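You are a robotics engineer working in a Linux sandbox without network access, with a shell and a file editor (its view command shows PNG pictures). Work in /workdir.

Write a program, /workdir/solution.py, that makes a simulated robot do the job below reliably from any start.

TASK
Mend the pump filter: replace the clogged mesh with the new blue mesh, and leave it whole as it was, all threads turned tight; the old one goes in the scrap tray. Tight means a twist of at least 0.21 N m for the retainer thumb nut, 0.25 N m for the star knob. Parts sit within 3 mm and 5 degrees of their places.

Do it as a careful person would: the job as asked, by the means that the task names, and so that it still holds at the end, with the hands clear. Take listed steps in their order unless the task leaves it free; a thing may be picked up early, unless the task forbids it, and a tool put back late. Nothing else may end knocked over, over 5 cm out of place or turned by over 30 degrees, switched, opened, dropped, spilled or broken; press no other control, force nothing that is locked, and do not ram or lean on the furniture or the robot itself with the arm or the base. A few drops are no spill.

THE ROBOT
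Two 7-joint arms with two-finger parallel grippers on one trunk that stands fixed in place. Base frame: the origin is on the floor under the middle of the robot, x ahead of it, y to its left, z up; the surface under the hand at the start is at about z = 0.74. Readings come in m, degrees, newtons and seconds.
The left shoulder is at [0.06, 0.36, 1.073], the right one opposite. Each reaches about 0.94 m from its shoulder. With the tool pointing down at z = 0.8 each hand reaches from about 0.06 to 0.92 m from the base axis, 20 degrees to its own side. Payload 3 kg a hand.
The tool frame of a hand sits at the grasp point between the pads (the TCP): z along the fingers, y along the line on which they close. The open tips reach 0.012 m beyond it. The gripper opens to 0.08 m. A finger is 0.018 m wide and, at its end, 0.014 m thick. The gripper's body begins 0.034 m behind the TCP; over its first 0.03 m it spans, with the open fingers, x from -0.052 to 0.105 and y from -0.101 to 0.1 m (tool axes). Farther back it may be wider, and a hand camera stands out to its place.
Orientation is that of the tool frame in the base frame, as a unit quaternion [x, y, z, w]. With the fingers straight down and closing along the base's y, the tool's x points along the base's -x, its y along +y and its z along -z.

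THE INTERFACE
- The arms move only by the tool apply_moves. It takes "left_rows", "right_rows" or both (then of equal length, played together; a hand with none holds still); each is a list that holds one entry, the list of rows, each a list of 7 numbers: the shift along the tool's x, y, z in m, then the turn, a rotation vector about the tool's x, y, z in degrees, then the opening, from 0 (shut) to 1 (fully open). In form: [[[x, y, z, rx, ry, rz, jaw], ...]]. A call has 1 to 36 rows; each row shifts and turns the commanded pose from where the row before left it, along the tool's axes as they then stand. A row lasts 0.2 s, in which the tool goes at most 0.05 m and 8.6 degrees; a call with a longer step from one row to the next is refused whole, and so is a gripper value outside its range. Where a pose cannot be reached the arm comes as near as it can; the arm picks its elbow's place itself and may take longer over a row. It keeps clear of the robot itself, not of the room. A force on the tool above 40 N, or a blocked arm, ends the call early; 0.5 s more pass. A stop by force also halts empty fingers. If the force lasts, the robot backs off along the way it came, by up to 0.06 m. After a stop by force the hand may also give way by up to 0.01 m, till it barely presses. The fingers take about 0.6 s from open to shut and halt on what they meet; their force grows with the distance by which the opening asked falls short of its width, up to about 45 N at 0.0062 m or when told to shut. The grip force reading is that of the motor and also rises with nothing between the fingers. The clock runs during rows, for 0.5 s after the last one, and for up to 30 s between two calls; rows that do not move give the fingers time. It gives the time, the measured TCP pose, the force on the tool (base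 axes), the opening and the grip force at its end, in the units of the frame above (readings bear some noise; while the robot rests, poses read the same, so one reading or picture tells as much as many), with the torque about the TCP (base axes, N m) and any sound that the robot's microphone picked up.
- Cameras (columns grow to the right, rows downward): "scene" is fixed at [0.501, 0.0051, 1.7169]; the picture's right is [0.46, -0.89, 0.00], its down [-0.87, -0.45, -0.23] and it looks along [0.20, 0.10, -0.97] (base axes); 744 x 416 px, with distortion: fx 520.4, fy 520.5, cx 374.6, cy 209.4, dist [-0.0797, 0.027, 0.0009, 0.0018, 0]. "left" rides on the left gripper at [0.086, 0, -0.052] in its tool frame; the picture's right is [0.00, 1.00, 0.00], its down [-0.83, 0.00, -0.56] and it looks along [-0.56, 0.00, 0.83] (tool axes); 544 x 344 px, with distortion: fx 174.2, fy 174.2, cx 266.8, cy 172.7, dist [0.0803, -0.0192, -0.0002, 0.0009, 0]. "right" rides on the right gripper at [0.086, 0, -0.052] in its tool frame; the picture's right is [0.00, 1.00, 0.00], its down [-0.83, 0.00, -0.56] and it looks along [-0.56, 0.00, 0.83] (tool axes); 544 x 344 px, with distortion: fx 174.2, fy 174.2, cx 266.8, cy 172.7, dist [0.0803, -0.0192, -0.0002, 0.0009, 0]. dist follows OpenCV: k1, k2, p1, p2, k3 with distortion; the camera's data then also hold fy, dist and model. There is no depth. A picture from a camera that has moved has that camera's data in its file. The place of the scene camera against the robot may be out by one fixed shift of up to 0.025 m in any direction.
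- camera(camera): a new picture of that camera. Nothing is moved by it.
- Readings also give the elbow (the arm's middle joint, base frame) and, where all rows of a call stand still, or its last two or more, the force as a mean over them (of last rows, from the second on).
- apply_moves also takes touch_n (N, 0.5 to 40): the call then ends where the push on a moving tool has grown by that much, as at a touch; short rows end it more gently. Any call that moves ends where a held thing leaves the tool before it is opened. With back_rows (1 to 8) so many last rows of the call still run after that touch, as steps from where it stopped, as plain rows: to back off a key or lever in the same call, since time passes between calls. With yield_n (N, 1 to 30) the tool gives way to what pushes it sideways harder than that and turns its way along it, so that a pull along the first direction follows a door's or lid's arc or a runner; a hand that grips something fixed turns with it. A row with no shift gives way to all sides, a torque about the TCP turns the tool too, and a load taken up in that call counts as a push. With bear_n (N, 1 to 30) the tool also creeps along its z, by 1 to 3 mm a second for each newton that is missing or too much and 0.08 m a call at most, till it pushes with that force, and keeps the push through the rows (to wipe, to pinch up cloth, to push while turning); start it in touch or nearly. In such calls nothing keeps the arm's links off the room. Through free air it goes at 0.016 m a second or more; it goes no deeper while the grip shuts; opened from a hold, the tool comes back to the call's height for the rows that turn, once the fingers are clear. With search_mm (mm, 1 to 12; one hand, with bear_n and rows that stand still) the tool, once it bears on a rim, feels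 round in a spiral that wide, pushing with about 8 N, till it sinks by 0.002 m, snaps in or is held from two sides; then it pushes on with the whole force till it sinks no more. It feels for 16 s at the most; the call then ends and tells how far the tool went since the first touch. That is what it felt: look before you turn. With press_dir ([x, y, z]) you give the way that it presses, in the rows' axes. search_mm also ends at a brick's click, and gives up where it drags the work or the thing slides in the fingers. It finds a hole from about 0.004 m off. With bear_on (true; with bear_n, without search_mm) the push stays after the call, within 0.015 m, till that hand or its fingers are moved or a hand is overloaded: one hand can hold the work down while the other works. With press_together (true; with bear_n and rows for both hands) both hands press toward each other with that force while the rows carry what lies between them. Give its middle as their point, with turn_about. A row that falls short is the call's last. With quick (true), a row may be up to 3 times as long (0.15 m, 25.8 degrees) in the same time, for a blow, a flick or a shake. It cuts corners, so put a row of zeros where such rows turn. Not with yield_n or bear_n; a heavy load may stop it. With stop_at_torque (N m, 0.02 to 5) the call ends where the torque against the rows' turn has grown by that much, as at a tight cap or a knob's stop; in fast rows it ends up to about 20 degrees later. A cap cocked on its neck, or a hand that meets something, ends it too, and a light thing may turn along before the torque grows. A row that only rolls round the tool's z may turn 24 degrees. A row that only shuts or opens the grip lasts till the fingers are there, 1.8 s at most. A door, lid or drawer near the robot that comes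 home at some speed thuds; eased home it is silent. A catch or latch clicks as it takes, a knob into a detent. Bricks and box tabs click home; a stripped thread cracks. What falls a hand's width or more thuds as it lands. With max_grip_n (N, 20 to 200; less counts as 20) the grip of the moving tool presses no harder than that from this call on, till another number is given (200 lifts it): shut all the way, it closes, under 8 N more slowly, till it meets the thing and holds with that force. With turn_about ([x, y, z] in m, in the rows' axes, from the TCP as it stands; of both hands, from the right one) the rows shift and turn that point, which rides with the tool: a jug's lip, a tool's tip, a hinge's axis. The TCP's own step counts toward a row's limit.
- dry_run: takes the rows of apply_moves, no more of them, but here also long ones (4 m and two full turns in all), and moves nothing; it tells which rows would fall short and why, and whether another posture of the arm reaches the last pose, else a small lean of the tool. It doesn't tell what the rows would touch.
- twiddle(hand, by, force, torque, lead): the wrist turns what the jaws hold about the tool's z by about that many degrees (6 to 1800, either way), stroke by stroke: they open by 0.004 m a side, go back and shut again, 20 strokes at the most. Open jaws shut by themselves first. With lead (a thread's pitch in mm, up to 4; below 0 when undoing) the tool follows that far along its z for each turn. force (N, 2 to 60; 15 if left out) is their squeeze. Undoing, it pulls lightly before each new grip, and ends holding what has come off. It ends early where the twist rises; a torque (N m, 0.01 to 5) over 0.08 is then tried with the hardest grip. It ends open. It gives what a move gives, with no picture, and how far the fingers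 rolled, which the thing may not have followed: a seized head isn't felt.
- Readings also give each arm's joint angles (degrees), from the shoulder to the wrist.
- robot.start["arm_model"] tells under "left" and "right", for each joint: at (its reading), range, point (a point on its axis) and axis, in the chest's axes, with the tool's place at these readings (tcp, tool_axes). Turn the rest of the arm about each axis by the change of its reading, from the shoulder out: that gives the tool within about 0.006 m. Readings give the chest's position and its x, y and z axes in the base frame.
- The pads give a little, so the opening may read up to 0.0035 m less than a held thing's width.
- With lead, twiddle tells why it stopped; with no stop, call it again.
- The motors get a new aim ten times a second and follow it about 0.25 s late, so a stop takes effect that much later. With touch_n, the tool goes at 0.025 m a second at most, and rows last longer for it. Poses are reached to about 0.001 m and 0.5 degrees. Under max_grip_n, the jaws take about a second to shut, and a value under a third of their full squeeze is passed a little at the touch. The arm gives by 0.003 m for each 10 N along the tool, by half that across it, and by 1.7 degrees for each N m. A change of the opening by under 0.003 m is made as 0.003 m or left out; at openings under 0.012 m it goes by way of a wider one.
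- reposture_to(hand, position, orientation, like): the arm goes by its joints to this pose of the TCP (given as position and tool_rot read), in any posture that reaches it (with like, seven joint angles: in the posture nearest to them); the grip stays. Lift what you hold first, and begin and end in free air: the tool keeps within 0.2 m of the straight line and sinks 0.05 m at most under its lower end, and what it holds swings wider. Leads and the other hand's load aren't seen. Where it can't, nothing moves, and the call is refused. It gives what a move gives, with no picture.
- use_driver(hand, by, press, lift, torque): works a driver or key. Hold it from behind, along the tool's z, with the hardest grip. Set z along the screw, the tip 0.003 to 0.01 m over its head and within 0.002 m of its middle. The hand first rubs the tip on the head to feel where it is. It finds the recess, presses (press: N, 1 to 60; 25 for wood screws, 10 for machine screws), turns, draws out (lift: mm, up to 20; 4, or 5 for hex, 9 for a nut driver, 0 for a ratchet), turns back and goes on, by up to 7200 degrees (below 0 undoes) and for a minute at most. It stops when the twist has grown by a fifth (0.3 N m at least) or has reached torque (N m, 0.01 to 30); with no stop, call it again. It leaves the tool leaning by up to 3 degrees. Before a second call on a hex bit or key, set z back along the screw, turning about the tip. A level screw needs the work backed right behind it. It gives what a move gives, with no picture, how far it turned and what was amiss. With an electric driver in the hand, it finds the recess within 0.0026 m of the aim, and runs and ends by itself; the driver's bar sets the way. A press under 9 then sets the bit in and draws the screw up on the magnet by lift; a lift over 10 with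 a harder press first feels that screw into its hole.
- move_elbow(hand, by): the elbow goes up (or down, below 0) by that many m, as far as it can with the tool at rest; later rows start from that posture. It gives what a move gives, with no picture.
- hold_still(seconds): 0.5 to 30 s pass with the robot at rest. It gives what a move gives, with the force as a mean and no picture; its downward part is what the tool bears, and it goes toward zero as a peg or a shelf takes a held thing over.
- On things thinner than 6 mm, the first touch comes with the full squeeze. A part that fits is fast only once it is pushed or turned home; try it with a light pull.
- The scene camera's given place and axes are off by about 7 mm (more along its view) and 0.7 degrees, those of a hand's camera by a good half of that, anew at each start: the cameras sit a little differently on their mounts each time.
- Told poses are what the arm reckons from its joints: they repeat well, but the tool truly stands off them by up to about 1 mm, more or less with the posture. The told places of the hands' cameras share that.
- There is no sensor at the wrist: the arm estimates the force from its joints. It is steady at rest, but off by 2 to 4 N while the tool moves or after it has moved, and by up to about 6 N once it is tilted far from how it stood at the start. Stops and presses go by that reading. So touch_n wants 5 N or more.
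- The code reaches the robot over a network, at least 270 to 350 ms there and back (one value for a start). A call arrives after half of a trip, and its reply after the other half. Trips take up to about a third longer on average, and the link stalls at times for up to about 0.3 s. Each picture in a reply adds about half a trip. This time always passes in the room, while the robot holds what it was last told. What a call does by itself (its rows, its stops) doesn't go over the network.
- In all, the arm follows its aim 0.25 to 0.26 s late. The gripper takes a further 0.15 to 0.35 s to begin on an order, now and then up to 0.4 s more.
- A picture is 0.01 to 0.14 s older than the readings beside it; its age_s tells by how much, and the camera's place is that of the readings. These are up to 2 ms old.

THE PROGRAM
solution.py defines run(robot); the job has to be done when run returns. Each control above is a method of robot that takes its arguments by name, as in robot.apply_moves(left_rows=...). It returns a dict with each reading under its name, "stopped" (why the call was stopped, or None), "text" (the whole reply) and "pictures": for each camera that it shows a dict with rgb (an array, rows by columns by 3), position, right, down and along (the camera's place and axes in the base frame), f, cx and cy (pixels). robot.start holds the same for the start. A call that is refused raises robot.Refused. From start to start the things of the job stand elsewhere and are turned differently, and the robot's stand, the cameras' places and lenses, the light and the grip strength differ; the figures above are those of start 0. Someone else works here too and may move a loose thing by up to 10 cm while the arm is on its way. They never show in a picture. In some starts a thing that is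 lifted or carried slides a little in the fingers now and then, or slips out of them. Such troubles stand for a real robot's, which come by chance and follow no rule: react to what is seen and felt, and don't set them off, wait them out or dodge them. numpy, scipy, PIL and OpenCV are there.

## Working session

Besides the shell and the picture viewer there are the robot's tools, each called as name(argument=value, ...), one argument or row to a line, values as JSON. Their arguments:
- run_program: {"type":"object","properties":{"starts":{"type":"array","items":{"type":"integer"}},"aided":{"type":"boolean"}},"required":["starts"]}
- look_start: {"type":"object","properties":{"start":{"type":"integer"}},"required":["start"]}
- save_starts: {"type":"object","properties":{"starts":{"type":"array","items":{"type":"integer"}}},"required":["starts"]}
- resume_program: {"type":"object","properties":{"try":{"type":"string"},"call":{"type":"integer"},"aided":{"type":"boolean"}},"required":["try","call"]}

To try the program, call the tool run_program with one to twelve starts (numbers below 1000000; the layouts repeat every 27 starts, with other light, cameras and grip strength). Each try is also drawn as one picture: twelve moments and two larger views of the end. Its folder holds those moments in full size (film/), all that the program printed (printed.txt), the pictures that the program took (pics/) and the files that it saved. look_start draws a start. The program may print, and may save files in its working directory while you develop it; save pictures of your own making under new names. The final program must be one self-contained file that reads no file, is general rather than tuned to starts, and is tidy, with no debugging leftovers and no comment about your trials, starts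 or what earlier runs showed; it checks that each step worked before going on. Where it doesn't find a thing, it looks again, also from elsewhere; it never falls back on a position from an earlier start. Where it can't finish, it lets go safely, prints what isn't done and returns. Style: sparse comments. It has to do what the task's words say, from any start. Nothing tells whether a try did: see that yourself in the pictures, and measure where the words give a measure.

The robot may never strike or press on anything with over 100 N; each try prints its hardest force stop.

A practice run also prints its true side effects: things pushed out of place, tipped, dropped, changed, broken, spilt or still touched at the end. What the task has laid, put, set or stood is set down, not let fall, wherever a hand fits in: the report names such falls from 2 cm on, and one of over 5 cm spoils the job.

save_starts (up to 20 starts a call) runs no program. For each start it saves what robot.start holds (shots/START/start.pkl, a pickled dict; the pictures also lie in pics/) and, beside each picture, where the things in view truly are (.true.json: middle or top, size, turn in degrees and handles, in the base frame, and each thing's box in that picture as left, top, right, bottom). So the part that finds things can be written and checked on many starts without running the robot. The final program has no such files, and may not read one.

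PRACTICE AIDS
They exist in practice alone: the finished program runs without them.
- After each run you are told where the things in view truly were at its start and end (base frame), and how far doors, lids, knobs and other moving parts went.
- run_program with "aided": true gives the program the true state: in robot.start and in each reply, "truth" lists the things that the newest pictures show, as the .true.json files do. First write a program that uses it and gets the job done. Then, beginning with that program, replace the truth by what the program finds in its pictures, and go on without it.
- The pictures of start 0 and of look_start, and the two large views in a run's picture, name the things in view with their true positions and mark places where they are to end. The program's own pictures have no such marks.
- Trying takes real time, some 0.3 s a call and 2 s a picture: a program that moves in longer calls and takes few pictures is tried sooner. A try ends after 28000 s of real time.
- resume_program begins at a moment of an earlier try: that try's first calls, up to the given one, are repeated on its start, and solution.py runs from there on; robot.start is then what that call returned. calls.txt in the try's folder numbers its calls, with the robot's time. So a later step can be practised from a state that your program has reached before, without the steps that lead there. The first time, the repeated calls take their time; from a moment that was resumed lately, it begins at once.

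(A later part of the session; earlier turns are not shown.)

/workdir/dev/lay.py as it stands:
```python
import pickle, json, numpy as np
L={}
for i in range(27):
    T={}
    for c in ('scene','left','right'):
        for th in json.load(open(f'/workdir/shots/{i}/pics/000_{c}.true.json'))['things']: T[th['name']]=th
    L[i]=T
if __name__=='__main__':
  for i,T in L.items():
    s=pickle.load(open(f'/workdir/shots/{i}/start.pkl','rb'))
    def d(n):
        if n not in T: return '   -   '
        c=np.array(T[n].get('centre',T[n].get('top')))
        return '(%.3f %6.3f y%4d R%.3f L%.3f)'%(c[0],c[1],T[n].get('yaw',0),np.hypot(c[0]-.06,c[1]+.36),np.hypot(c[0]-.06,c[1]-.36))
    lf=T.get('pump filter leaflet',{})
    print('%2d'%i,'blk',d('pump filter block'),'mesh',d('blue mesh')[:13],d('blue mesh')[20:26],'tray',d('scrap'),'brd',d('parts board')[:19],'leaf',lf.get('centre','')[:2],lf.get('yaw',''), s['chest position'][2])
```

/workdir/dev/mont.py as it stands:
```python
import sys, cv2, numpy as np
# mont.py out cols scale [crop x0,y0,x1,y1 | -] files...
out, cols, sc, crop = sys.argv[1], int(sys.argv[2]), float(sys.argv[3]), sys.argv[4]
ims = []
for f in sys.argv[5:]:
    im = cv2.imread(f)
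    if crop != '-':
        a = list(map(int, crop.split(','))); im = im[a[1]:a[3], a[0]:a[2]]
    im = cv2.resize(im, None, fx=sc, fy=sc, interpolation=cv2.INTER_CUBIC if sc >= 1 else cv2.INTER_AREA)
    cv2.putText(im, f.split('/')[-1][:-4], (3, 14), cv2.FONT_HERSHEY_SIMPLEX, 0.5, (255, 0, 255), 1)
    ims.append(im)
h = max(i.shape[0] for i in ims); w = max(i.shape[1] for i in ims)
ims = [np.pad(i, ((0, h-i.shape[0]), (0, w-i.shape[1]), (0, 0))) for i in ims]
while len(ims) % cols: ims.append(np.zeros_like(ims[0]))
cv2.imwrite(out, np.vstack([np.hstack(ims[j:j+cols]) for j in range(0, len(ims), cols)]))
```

```bash
cd /workdir; python3 dev/mont.py tmp/m1.png 4 0.75 - $(for i in 1 2 3 5 6 8 10 13 16 19 21 24 9 11 22 25; do cp shots/$i/pics/000_right.png tmp/r$i.png; echo tmp/r$i.png; done); python3 - <<'E'
import pickle, numpy as np
np.set_printoptions(precision=3, suppress=True)
for i in range(27):
    S=pickle.load(open(f'/workdir/shots/{i}/start.pkl','rb'))
    p=S['pictures']['right']
    print(i, S['right_position'], S['right_tool_rot'], S['left_position'], p['f'], p['rgb'].shape)
E
```

```text
0 [0.5666, -0.2855, 1.0621] [0.0, 1.0, 0.0, 0.0] [0.5835, 0.2632, 1.0545] 174.2 (344, 544, 3)
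1 [0.467, -0.2488, 1.1214] [0.0, 1.0, 0.0, 0.0] [0.5682, 0.2254, 1.0362] 174.2 (344, 544, 3)
2 [0.5214, -0.2651, 1.1022] [0.0, 1.0, 0.0, -0.001] [0.5328, 0.1354, 1.041] 174.2 (344, 544, 3)
3 [0.5104, -0.3026, 1.0294] [0.001, 1.0, 0.0, 0.0] [0.5393, 0.1545, 1.1328] 174.2 (344, 544, 3)
4 [0.5415, -0.2706, 1.0408] [0.0, 1.0, 0.0, -0.001] [0.5416, 0.1557, 1.099] 174.2 (344, 544, 3)
5 [0.4856, -0.2758, 1.1006] [0.0, 1.0, 0.0, 0.0] [0.6181, 0.1297, 1.0716] 174.2 (344, 544, 3)
6 [0.4513, -0.2642, 1.052] [0.001, 1.0, 0.0, -0.001] [0.5973, 0.1455, 1.0326] 174.2 (344, 544, 3)
7 [0.4845, -0.1814, 1.0875] [0.0, 1.0, 0.0, 0.0] [0.5394, 0.2898, 1.0691] 174.2 (344, 544, 3)
8 [0.6527, -0.2145, 1.0687] [0.0, 1.0, 0.0, 0.001] [0.5802, 0.2894, 1.1181] 174.2 (344, 544, 3)
9 [0.6169, -0.3103, 1.0814] [0.0, 1.0, 0.0, 0.0] [0.6026, 0.1694, 1.053] 174.2 (344, 544, 3)
10 [0.5764, -0.2875, 1.0949] [0.0, 1.0, 0.0, -0.001] [0.5983, 0.2445, 1.1241] 174.2 (344, 544, 3)
11 [0.5124, -0.2894, 1.0921] [0.0, 1.0, 0.0, 0.0] [0.5514, 0.1177, 1.1331] 174.2 (344, 544, 3)
12 [0.4814, -0.2252, 1.0508] [0.001, 1.0, 0.0, -0.001] [0.5017, 0.1493, 1.0371] 174.2 (344, 544, 3)
13 [0.5889, -0.1477, 1.0653] [0.0, 1.0, 0.0, 0.0] [0.4582, 0.2612, 1.026] 174.2 (344, 544, 3)
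14 [0.5019, -0.2538, 1.0937] [0.001, 1.0, 0.0, 0.001] [0.565, 0.2358, 1.0689] 174.2 (344, 544, 3)
15 [0.4671, -0.3285, 1.0792] [0.0, 1.0, 0.0, 0.0] [0.5753, 0.1216, 1.0666] 174.2 (344, 544, 3)
16 [0.6, -0.2702, 1.1192] [0.0, 1.0, 0.0, 0.001] [0.6226, 0.1949, 1.1231] 174.2 (344, 544, 3)
17 [0.6046, -0.2391, 1.0264] [0.0, 1.0, 0.0, 0.0] [0.6086, 0.2669, 1.0561] 174.2 (344, 544, 3)
18 [0.6182, -0.3071, 1.0317] [0.0, 1.0, 0.0, 0.001] [0.515, 0.1052, 1.0626] 174.2 (344, 544, 3)
19 [0.5607, -0.2606, 1.0406] [0.001, 1.0, 0.0, 0.0] [0.5574, 0.2516, 1.0974] 174.2 (344, 544, 3)
20 [0.5571, -0.1899, 1.1315] [0.0, 1.0, 0.0, 0.0] [0.5315, 0.2096, 1.0751] 174.2 (344, 544, 3)
21 [0.657, -0.1664, 1.1022] [0.001, 1.0, 0.0, 0.0] [0.5408, 0.3436, 1.0913] 174.2 (344, 544, 3)
22 [0.4385, -0.2825, 1.1108] [0.0, 1.0, 0.0, 0.0] [0.5611, 0.1159, 1.0815] 174.2 (344, 544, 3)
23 [0.522, -0.2417, 1.0922] [-0.001, 1.0, -0.001, 0.0] [0.5464, 0.1801, 1.0924] 174.2 (344, 544, 3)
24 [0.533, -0.3427, 1.0976] [0.0, 1.0, 0.0, 0.0] [0.5717, 0.1869, 1.0736] 174.2 (344, 544, 3)
25 [0.4806, -0.3276, 1.0261] [0.001, 1.0, 0.001, 0.0] [0.539, 0.1598, 1.0313] 174.2 (344, 544, 3)
26 [0.5702, -0.2987, 1.1031] [-0.001, 1.0, 0.0, 0.001] [0.5312, 0.1832, 1.1313] 174.2 (344, 544, 3)
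```

View /workdir/tmp/m1.png

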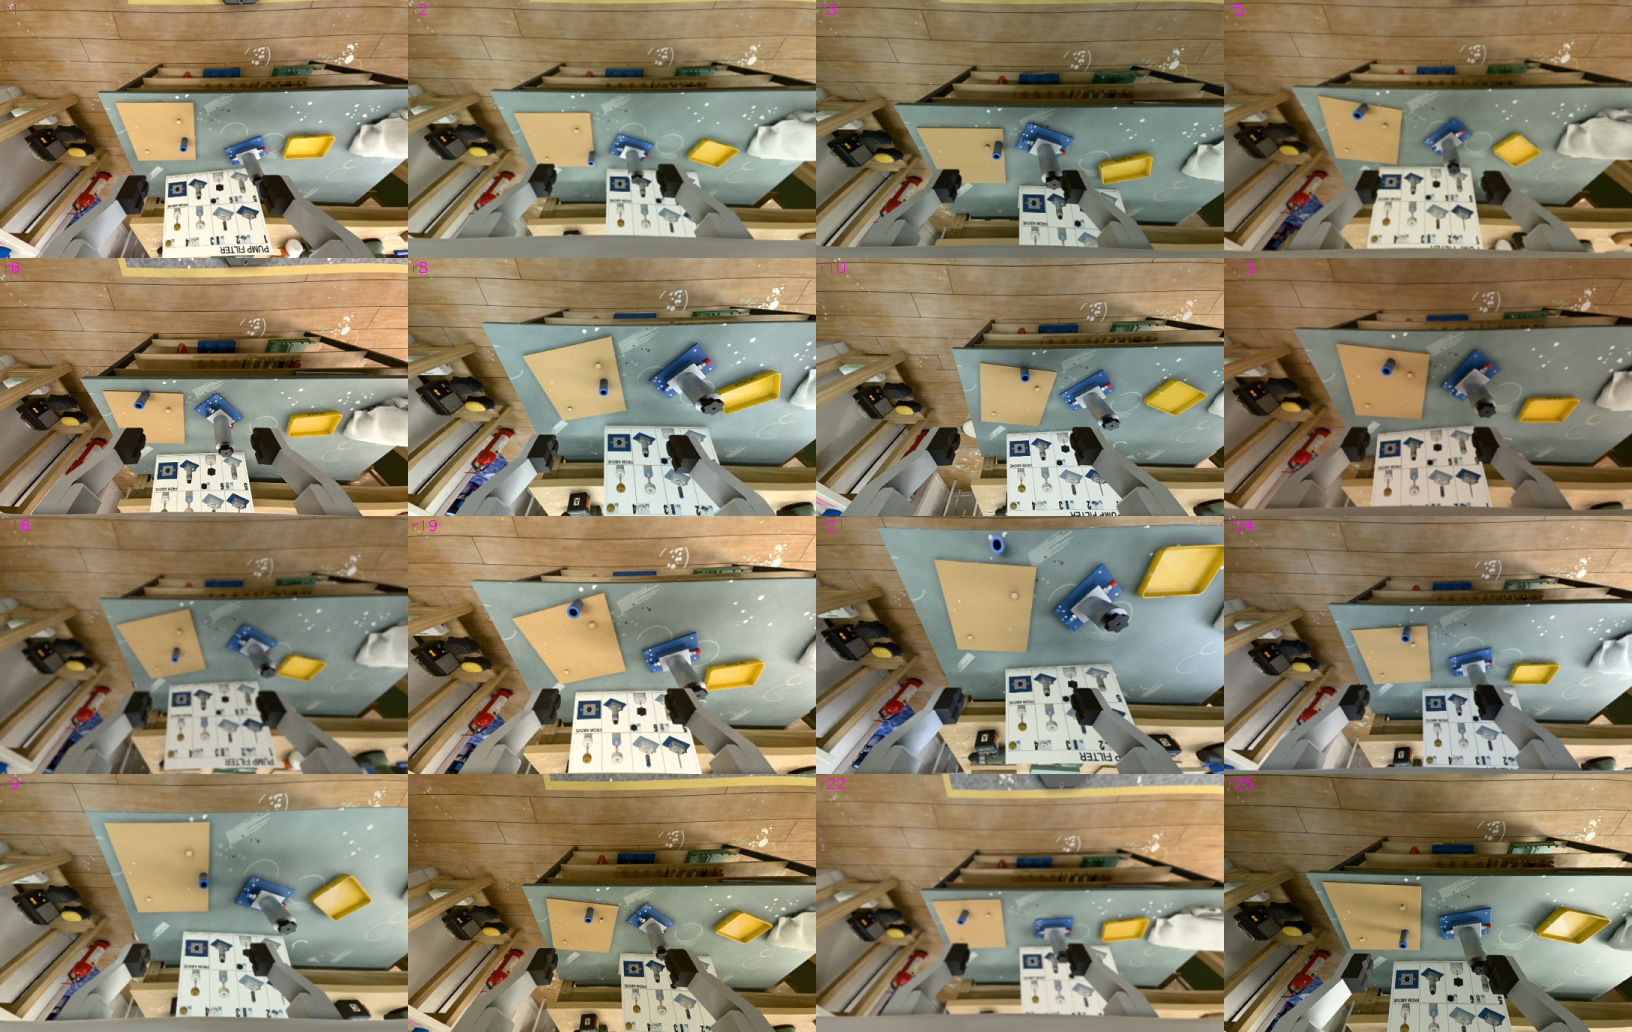

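```bash
cd /workdir; cat > dev/meas.py <<'E'
import pickle, numpy as np, cv2, sys
from scipy.spatial.transform import Rotation as Rot
def load(r,n): return pickle.load(open(f'/workdir/runs/{r}/x_{n}.pkl','rb'))
def proj(c,P):
    M=np.array([c['right'],c['down'],c['along']]); q=((P-c['position'])@M.T).reshape(-1,3)
    K=np.array([[c['f'],0,c['cx']],[0,c['fy'],c['cy']],[0,0,1]])
    uv,_=cv2.projectPoints(q,np.zeros(3),np.zeros(3),K,c['dist']); return uv.reshape(P.shape[:-1]+(2,)).astype(np.float32)
def truth(c,w):
    t=c['truth']; t=t['things'] if isinstance(t,dict) else t
    return [x for x in t if w in x['name']][0]
def rect(c,ctr,yaw,z,hx,hy,res):
    X,Y=np.meshgrid(np.arange(-hx,hx,res),np.arange(-hy,hy,res)); a=np.radians(yaw)
    P=np.stack([ctr[0]+X*np.cos(a)-Y*np.sin(a),ctr[1]+X*np.sin(a)+Y*np.cos(a),0*X+z],-1)
    uv=proj(c,P); im=cv2.remap(c['rgb'][:,:,::-1].copy(),uv[...,0],uv[...,1],cv2.INTER_CUBIC)
    for x in np.arange(-0.1,0.101,0.01):
        for y in np.arange(-0.1,0.101,0.01): cv2.circle(im,(int(round((x+hx)/res)),int(round((y+hy)/res))),1,(0,0,255) if abs(x)>1e-6 and abs(y)>1e-6 else (0,255,0),-1)
    return im
if __name__=='__main__':
    ims=[]
    for r,n,z in (('006_start0','bare0',.748),('006_start0','bare0',.781),('006_start17','bare0',.781),('006_start0','bare1',.787)):
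        c=load(r,n); t=truth(c,'block'); ims.append(rect(c,t['centre'],t['yaw'],z,.1,.07,.00025))
    cv2.imwrite('/workdir/tmp/m1.png',np.vstack([np.hstack(ims[:2]),np.hstack(ims[2:])]))
    ims=[]
    for r,n,z in (('006_start0','cal1',.899),('006_start17','cal2',.899),('006_start4','cal3',.899),('006_start26','cal4',.899)):
        c=load(r,n); t=truth(c,'knob'); ims.append(rect(c,t['centre'],t['yaw'],z,.03,.03,.00015))
    cv2.imwrite('/workdir/tmp/m2.png',np.hstack(ims))
E
python3 dev/meas.py
```

```text
(no output)
```

View /workdir/tmp/m1.png

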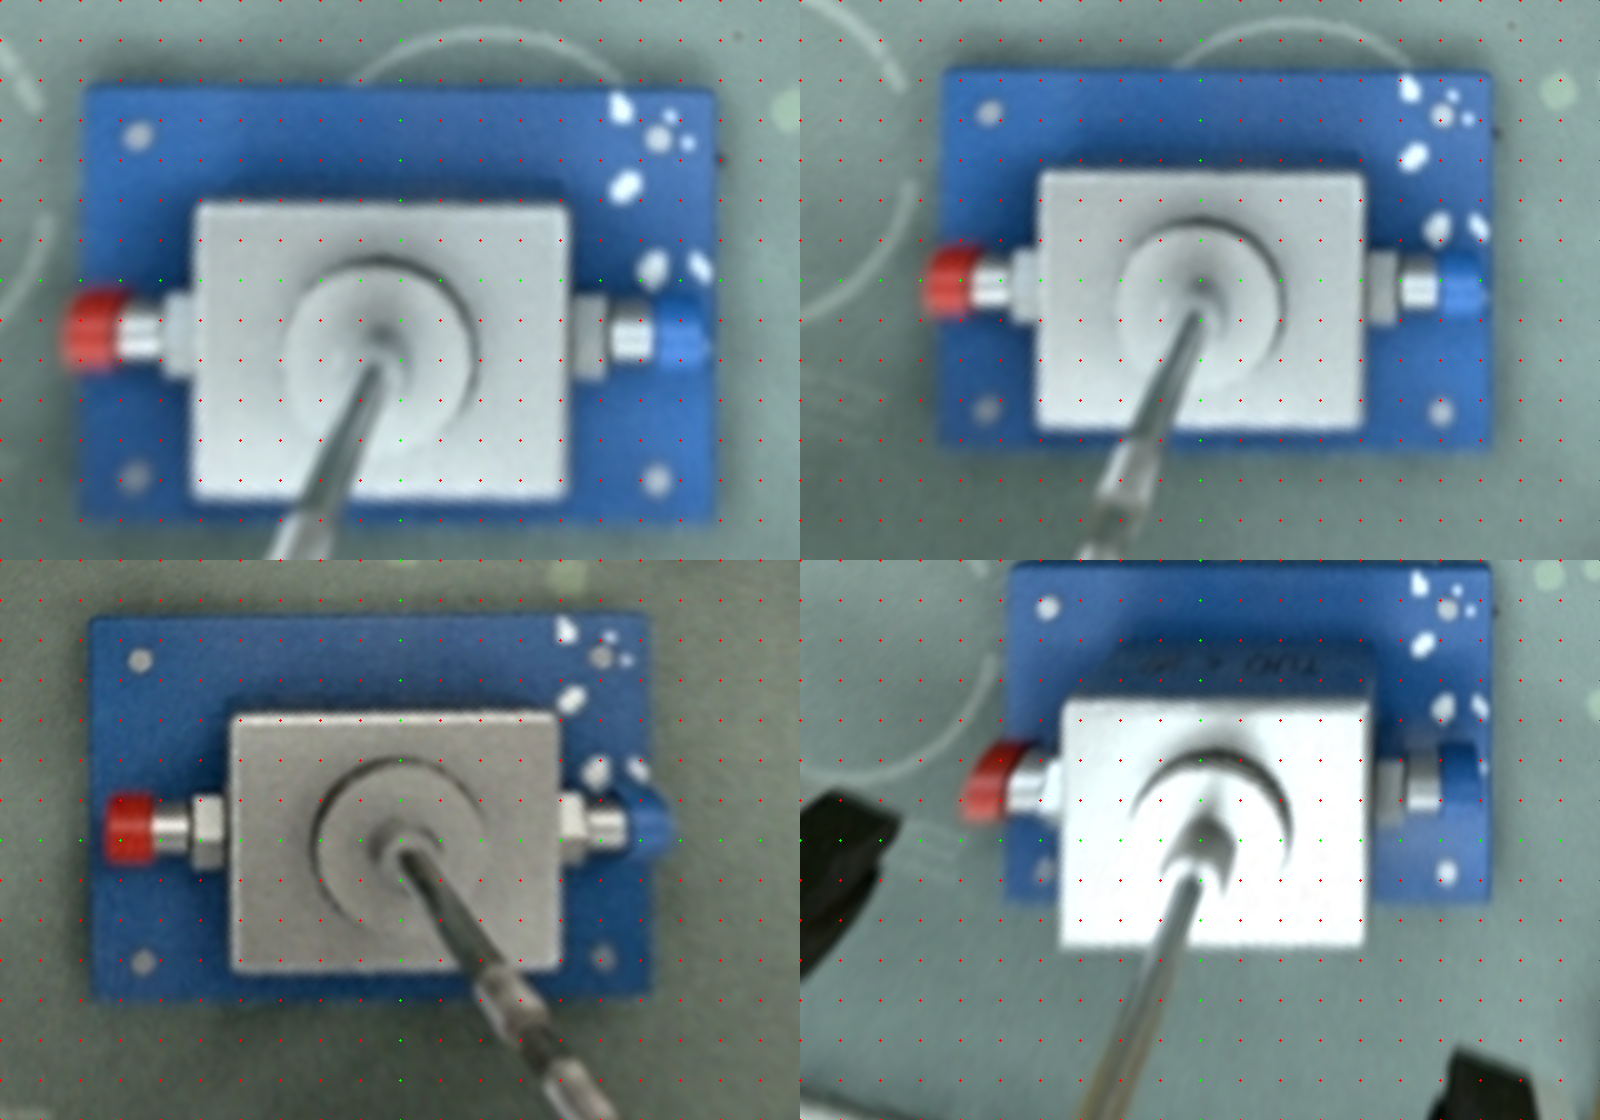

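View /workdir/tmp/m2.png

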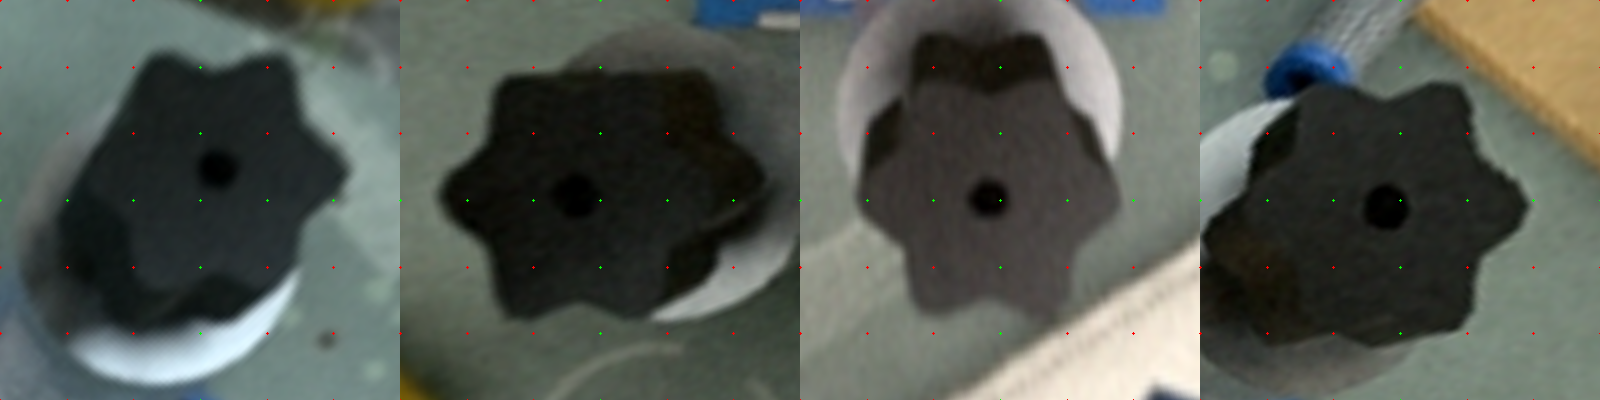

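```bash
cd /workdir; cat > dev/col.py <<'E'
import pickle, numpy as np, cv2, sys
sys.path.insert(0,'dev')
from meas import *
from lay import L
np.set_printoptions(precision=2, suppress=True, linewidth=200)
def samp(c,P):
    uv=proj(c,np.array(P,float).reshape(1,-1,3)); v=cv2.remap(c['rgb'].astype(np.float32),uv[...,0],uv[...,1],cv2.INTER_LINEAR)[0]
    return np.median(v,0)
def f(v):
    l=np.log(v+15); return [l[2]-l[0], l[0]-l[1], l.mean()]
def loc(t,pts,z):
    a=np.radians(t['yaw']); c=t.get('centre',t.get('top')); return [[c[0]+x*np.cos(a)-y*np.sin(a),c[1]+x*np.sin(a)+y*np.cos(a),z] for x,y in pts]
out={}
for i in range(27):
    c=pickle.load(open(f'shots/{i}/start.pkl','rb'))['pictures']['right']; T=L[i]
    b=T['pump filter block']
    out.setdefault('plate',[]).append(f(samp(c,loc(b,[(x,y) for x in(-.06,-.03,.03,.06) for y in (-.045,.045)],.748))))
    out.setdefault('table',[]).append(f(samp(c,loc(b,[(x,y) for x in(-.1,-.03,.03,.1) for y in (-.075,.075)],.74))))
    out.setdefault('tray',[]).append(f(samp(c,loc(T['scrap'],[(x,y) for x in(-.04,0,.04) for y in (-.02,.02)],.744))))
    if 'parts board' in T: out.setdefault('board',[]).append(f(samp(c,loc(T['parts board'],[(x,y) for x in(-.1,0,.1) for y in (-.1,0,.1)],.748))))
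    out.setdefault('floor',[]).append(f(np.median(c['rgb'][10:40,100:400].reshape(-1,3),0)))
    out.setdefault('knob',[]).append(f(samp(c,loc(b,[(x,y) for x in(-.005,.005) for y in (-.005,.005)],.897))))
    out.setdefault('palm',[]).append(f(np.median(c['rgb'][334:342,150:400].reshape(-1,3),0)))
for r in ('006_start0','006_start17','006_start26','006_start4'):
    for n,w,rad in (('nut_parked2','nut',.009),('nut_again','nut',.009),('ret_parked2','retainer',.01),('ret_again','retainer',.01),('knob_parked2','knob',.01),('bowl_parked2','bowl',.015),('blue1','blue',.012),('old_on','clogged',.012)):
        try:
            c=load(r,n); t=c['truth']; t=t['things'] if isinstance(t,dict) else t
            t=[x for x in t if w in x['name'] and not (w=='retainer' and 'nut' in x['name']) and 'centre' in x][0]
        except Exception as e: continue
        if t['tilt']>5: continue
        a=np.linspace(0,6.28,12); 
        out.setdefault(w,[]).append(f(samp(c,loc(t,np.c_[np.cos(a),np.sin(a)]*rad,t['foot_top_z'][1]))))
for k,v in out.items():
    v=np.array(v); print('%-9s'%k,len(v),'min',v.min(0),'med',np.median(v,0),'max',v.max(0))
t=np.array(out['table'])
for k in ('plate','tray','palm'): v=np.array(out[k])-t; print(k,'- table',v.min(0),np.median(v,0),v.max(0))
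c=load('006_start0','nut_again'); print([ (x['name'],x.get('size')) for x in (c['truth']['things'] if isinstance(c['truth'],dict) else c['truth'])])
E
python3 dev/col.py
```

```text
plate     27 min [ 0.37 -0.51  4.25] med [ 0.51 -0.27  4.73] max [ 0.83 -0.15  4.98]
table     27 min [-0.07 -0.16  4.67] med [ 0.03 -0.09  4.96] max [ 0.13 -0.03  5.12]
tray      27 min [-1.51  0.11  4.88] med [-0.94  0.17  5.17] max [-0.55  0.26  5.31]
board     17 min [-0.64  0.11  5.01] med [-0.54  0.16  5.11] max [-0.38  0.24  5.33]
floor     27 min [-0.62 -0.09  4.63] med [-0.44  0.16  4.87] max [0.06 0.25 5.14]
knob      31 min [-0.63 -0.1   3.27] med [-0.04 -0.02  4.32] max [0.18 0.19 4.93]
palm      27 min [-0.35 -0.07  4.73] med [-0.15  0.04  5.12] max [-0.02  0.13  5.56]
nut       8 min [-1.63  0.11  4.36] med [-1.22  0.21  4.77] max [-0.64  0.29  5.27]
retainer  8 min [-0.11 -0.05  5.37] med [-0.08  0.01  5.47] max [0.01 0.03 5.53]
bowl      3 min [-0.06 -0.06  5.18] med [-0.01 -0.04  5.28] max [0.07 0.   5.44]
blue      2 min [ 0.65 -0.71  4.4 ] med [ 0.84 -0.58  4.52] max [ 1.04 -0.46  4.64]
clogged   4 min [-1.    0.09  4.5 ] med [-0.65  0.48  4.71] max [-0.22  0.63  4.97]
plate - table [ 0.33 -0.42 -0.48] [ 0.49 -0.15 -0.21] [ 0.89 -0.09 -0.05]
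tray - table [-1.44  0.19  0.08] [-0.97  0.27  0.22] [-0.55  0.3   0.45]
palm - table [-0.36  0.07 -0.1 ] [-0.18  0.14  0.15] [-0.09  0.2   0.55]
[('pump filter block', [0.16, 0.11, 0.154]), ('blue mesh', [0.028, 0.028, 0.058]), ('filter bowl', [0.052, 0.052, 0.099]), ('retainer thumb nut', [0.028, 0.028, 0.014]), ('star knob', [0.042, 0.042, 0.019]), ('scrap', [0.144, 0.104]), ('parts board', [0.26, 0.28, 0.02]), ('white work shorts', None), ('scrap tray', [0.15, 0.11, 0.025])]
```

```bash
cd /workdir; cat > dev/top.py <<'E'
import pickle, numpy as np, cv2, sys
sys.path.insert(0,'dev')
from meas import *
from lay import L
ims=[]
for i in map(int,sys.argv[1:]):
    c=pickle.load(open(f'shots/{i}/start.pkl','rb'))['pictures']['right']
    res=.0025
    Y,X=np.meshgrid(np.arange(.6,-.75,-res),np.arange(1.3,.4,-res))
    uv=proj(c,np.stack([X,Y,0*X+.74],-1)); im=cv2.remap(c['rgb'][:,:,::-1].copy(),uv[...,0],uv[...,1],cv2.INTER_LINEAR)
    for x in np.arange(.4,1.31,.1):
        for y in np.arange(-.7,.61,.1): cv2.circle(im,(int((.6-y)/res),int((1.3-x)/res)),1,(0,0,255),-1)
    b=L[i]['pump filter block']['centre']; cv2.circle(im,(int((.6-b[1])/res),int((1.3-b[0])/res)),3,(0,255,0),-1)
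    for s in (-.36,.36): cv2.circle(im,(int((.6-s)/res),int((1.3-.06)/res)),int(.8/res),(255,0,255),1)
    cv2.putText(im,str(i),(3,14),0,.5,(255,0,255)); ims.append(im)
cv2.imwrite('tmp/m1.png',np.vstack([np.hstack(ims[j:j+3]) for j in range(0,len(ims),3)]))
E
python3 dev/top.py 2 3 5 8 10 13 16 17 21
```

```text
(no output)
```

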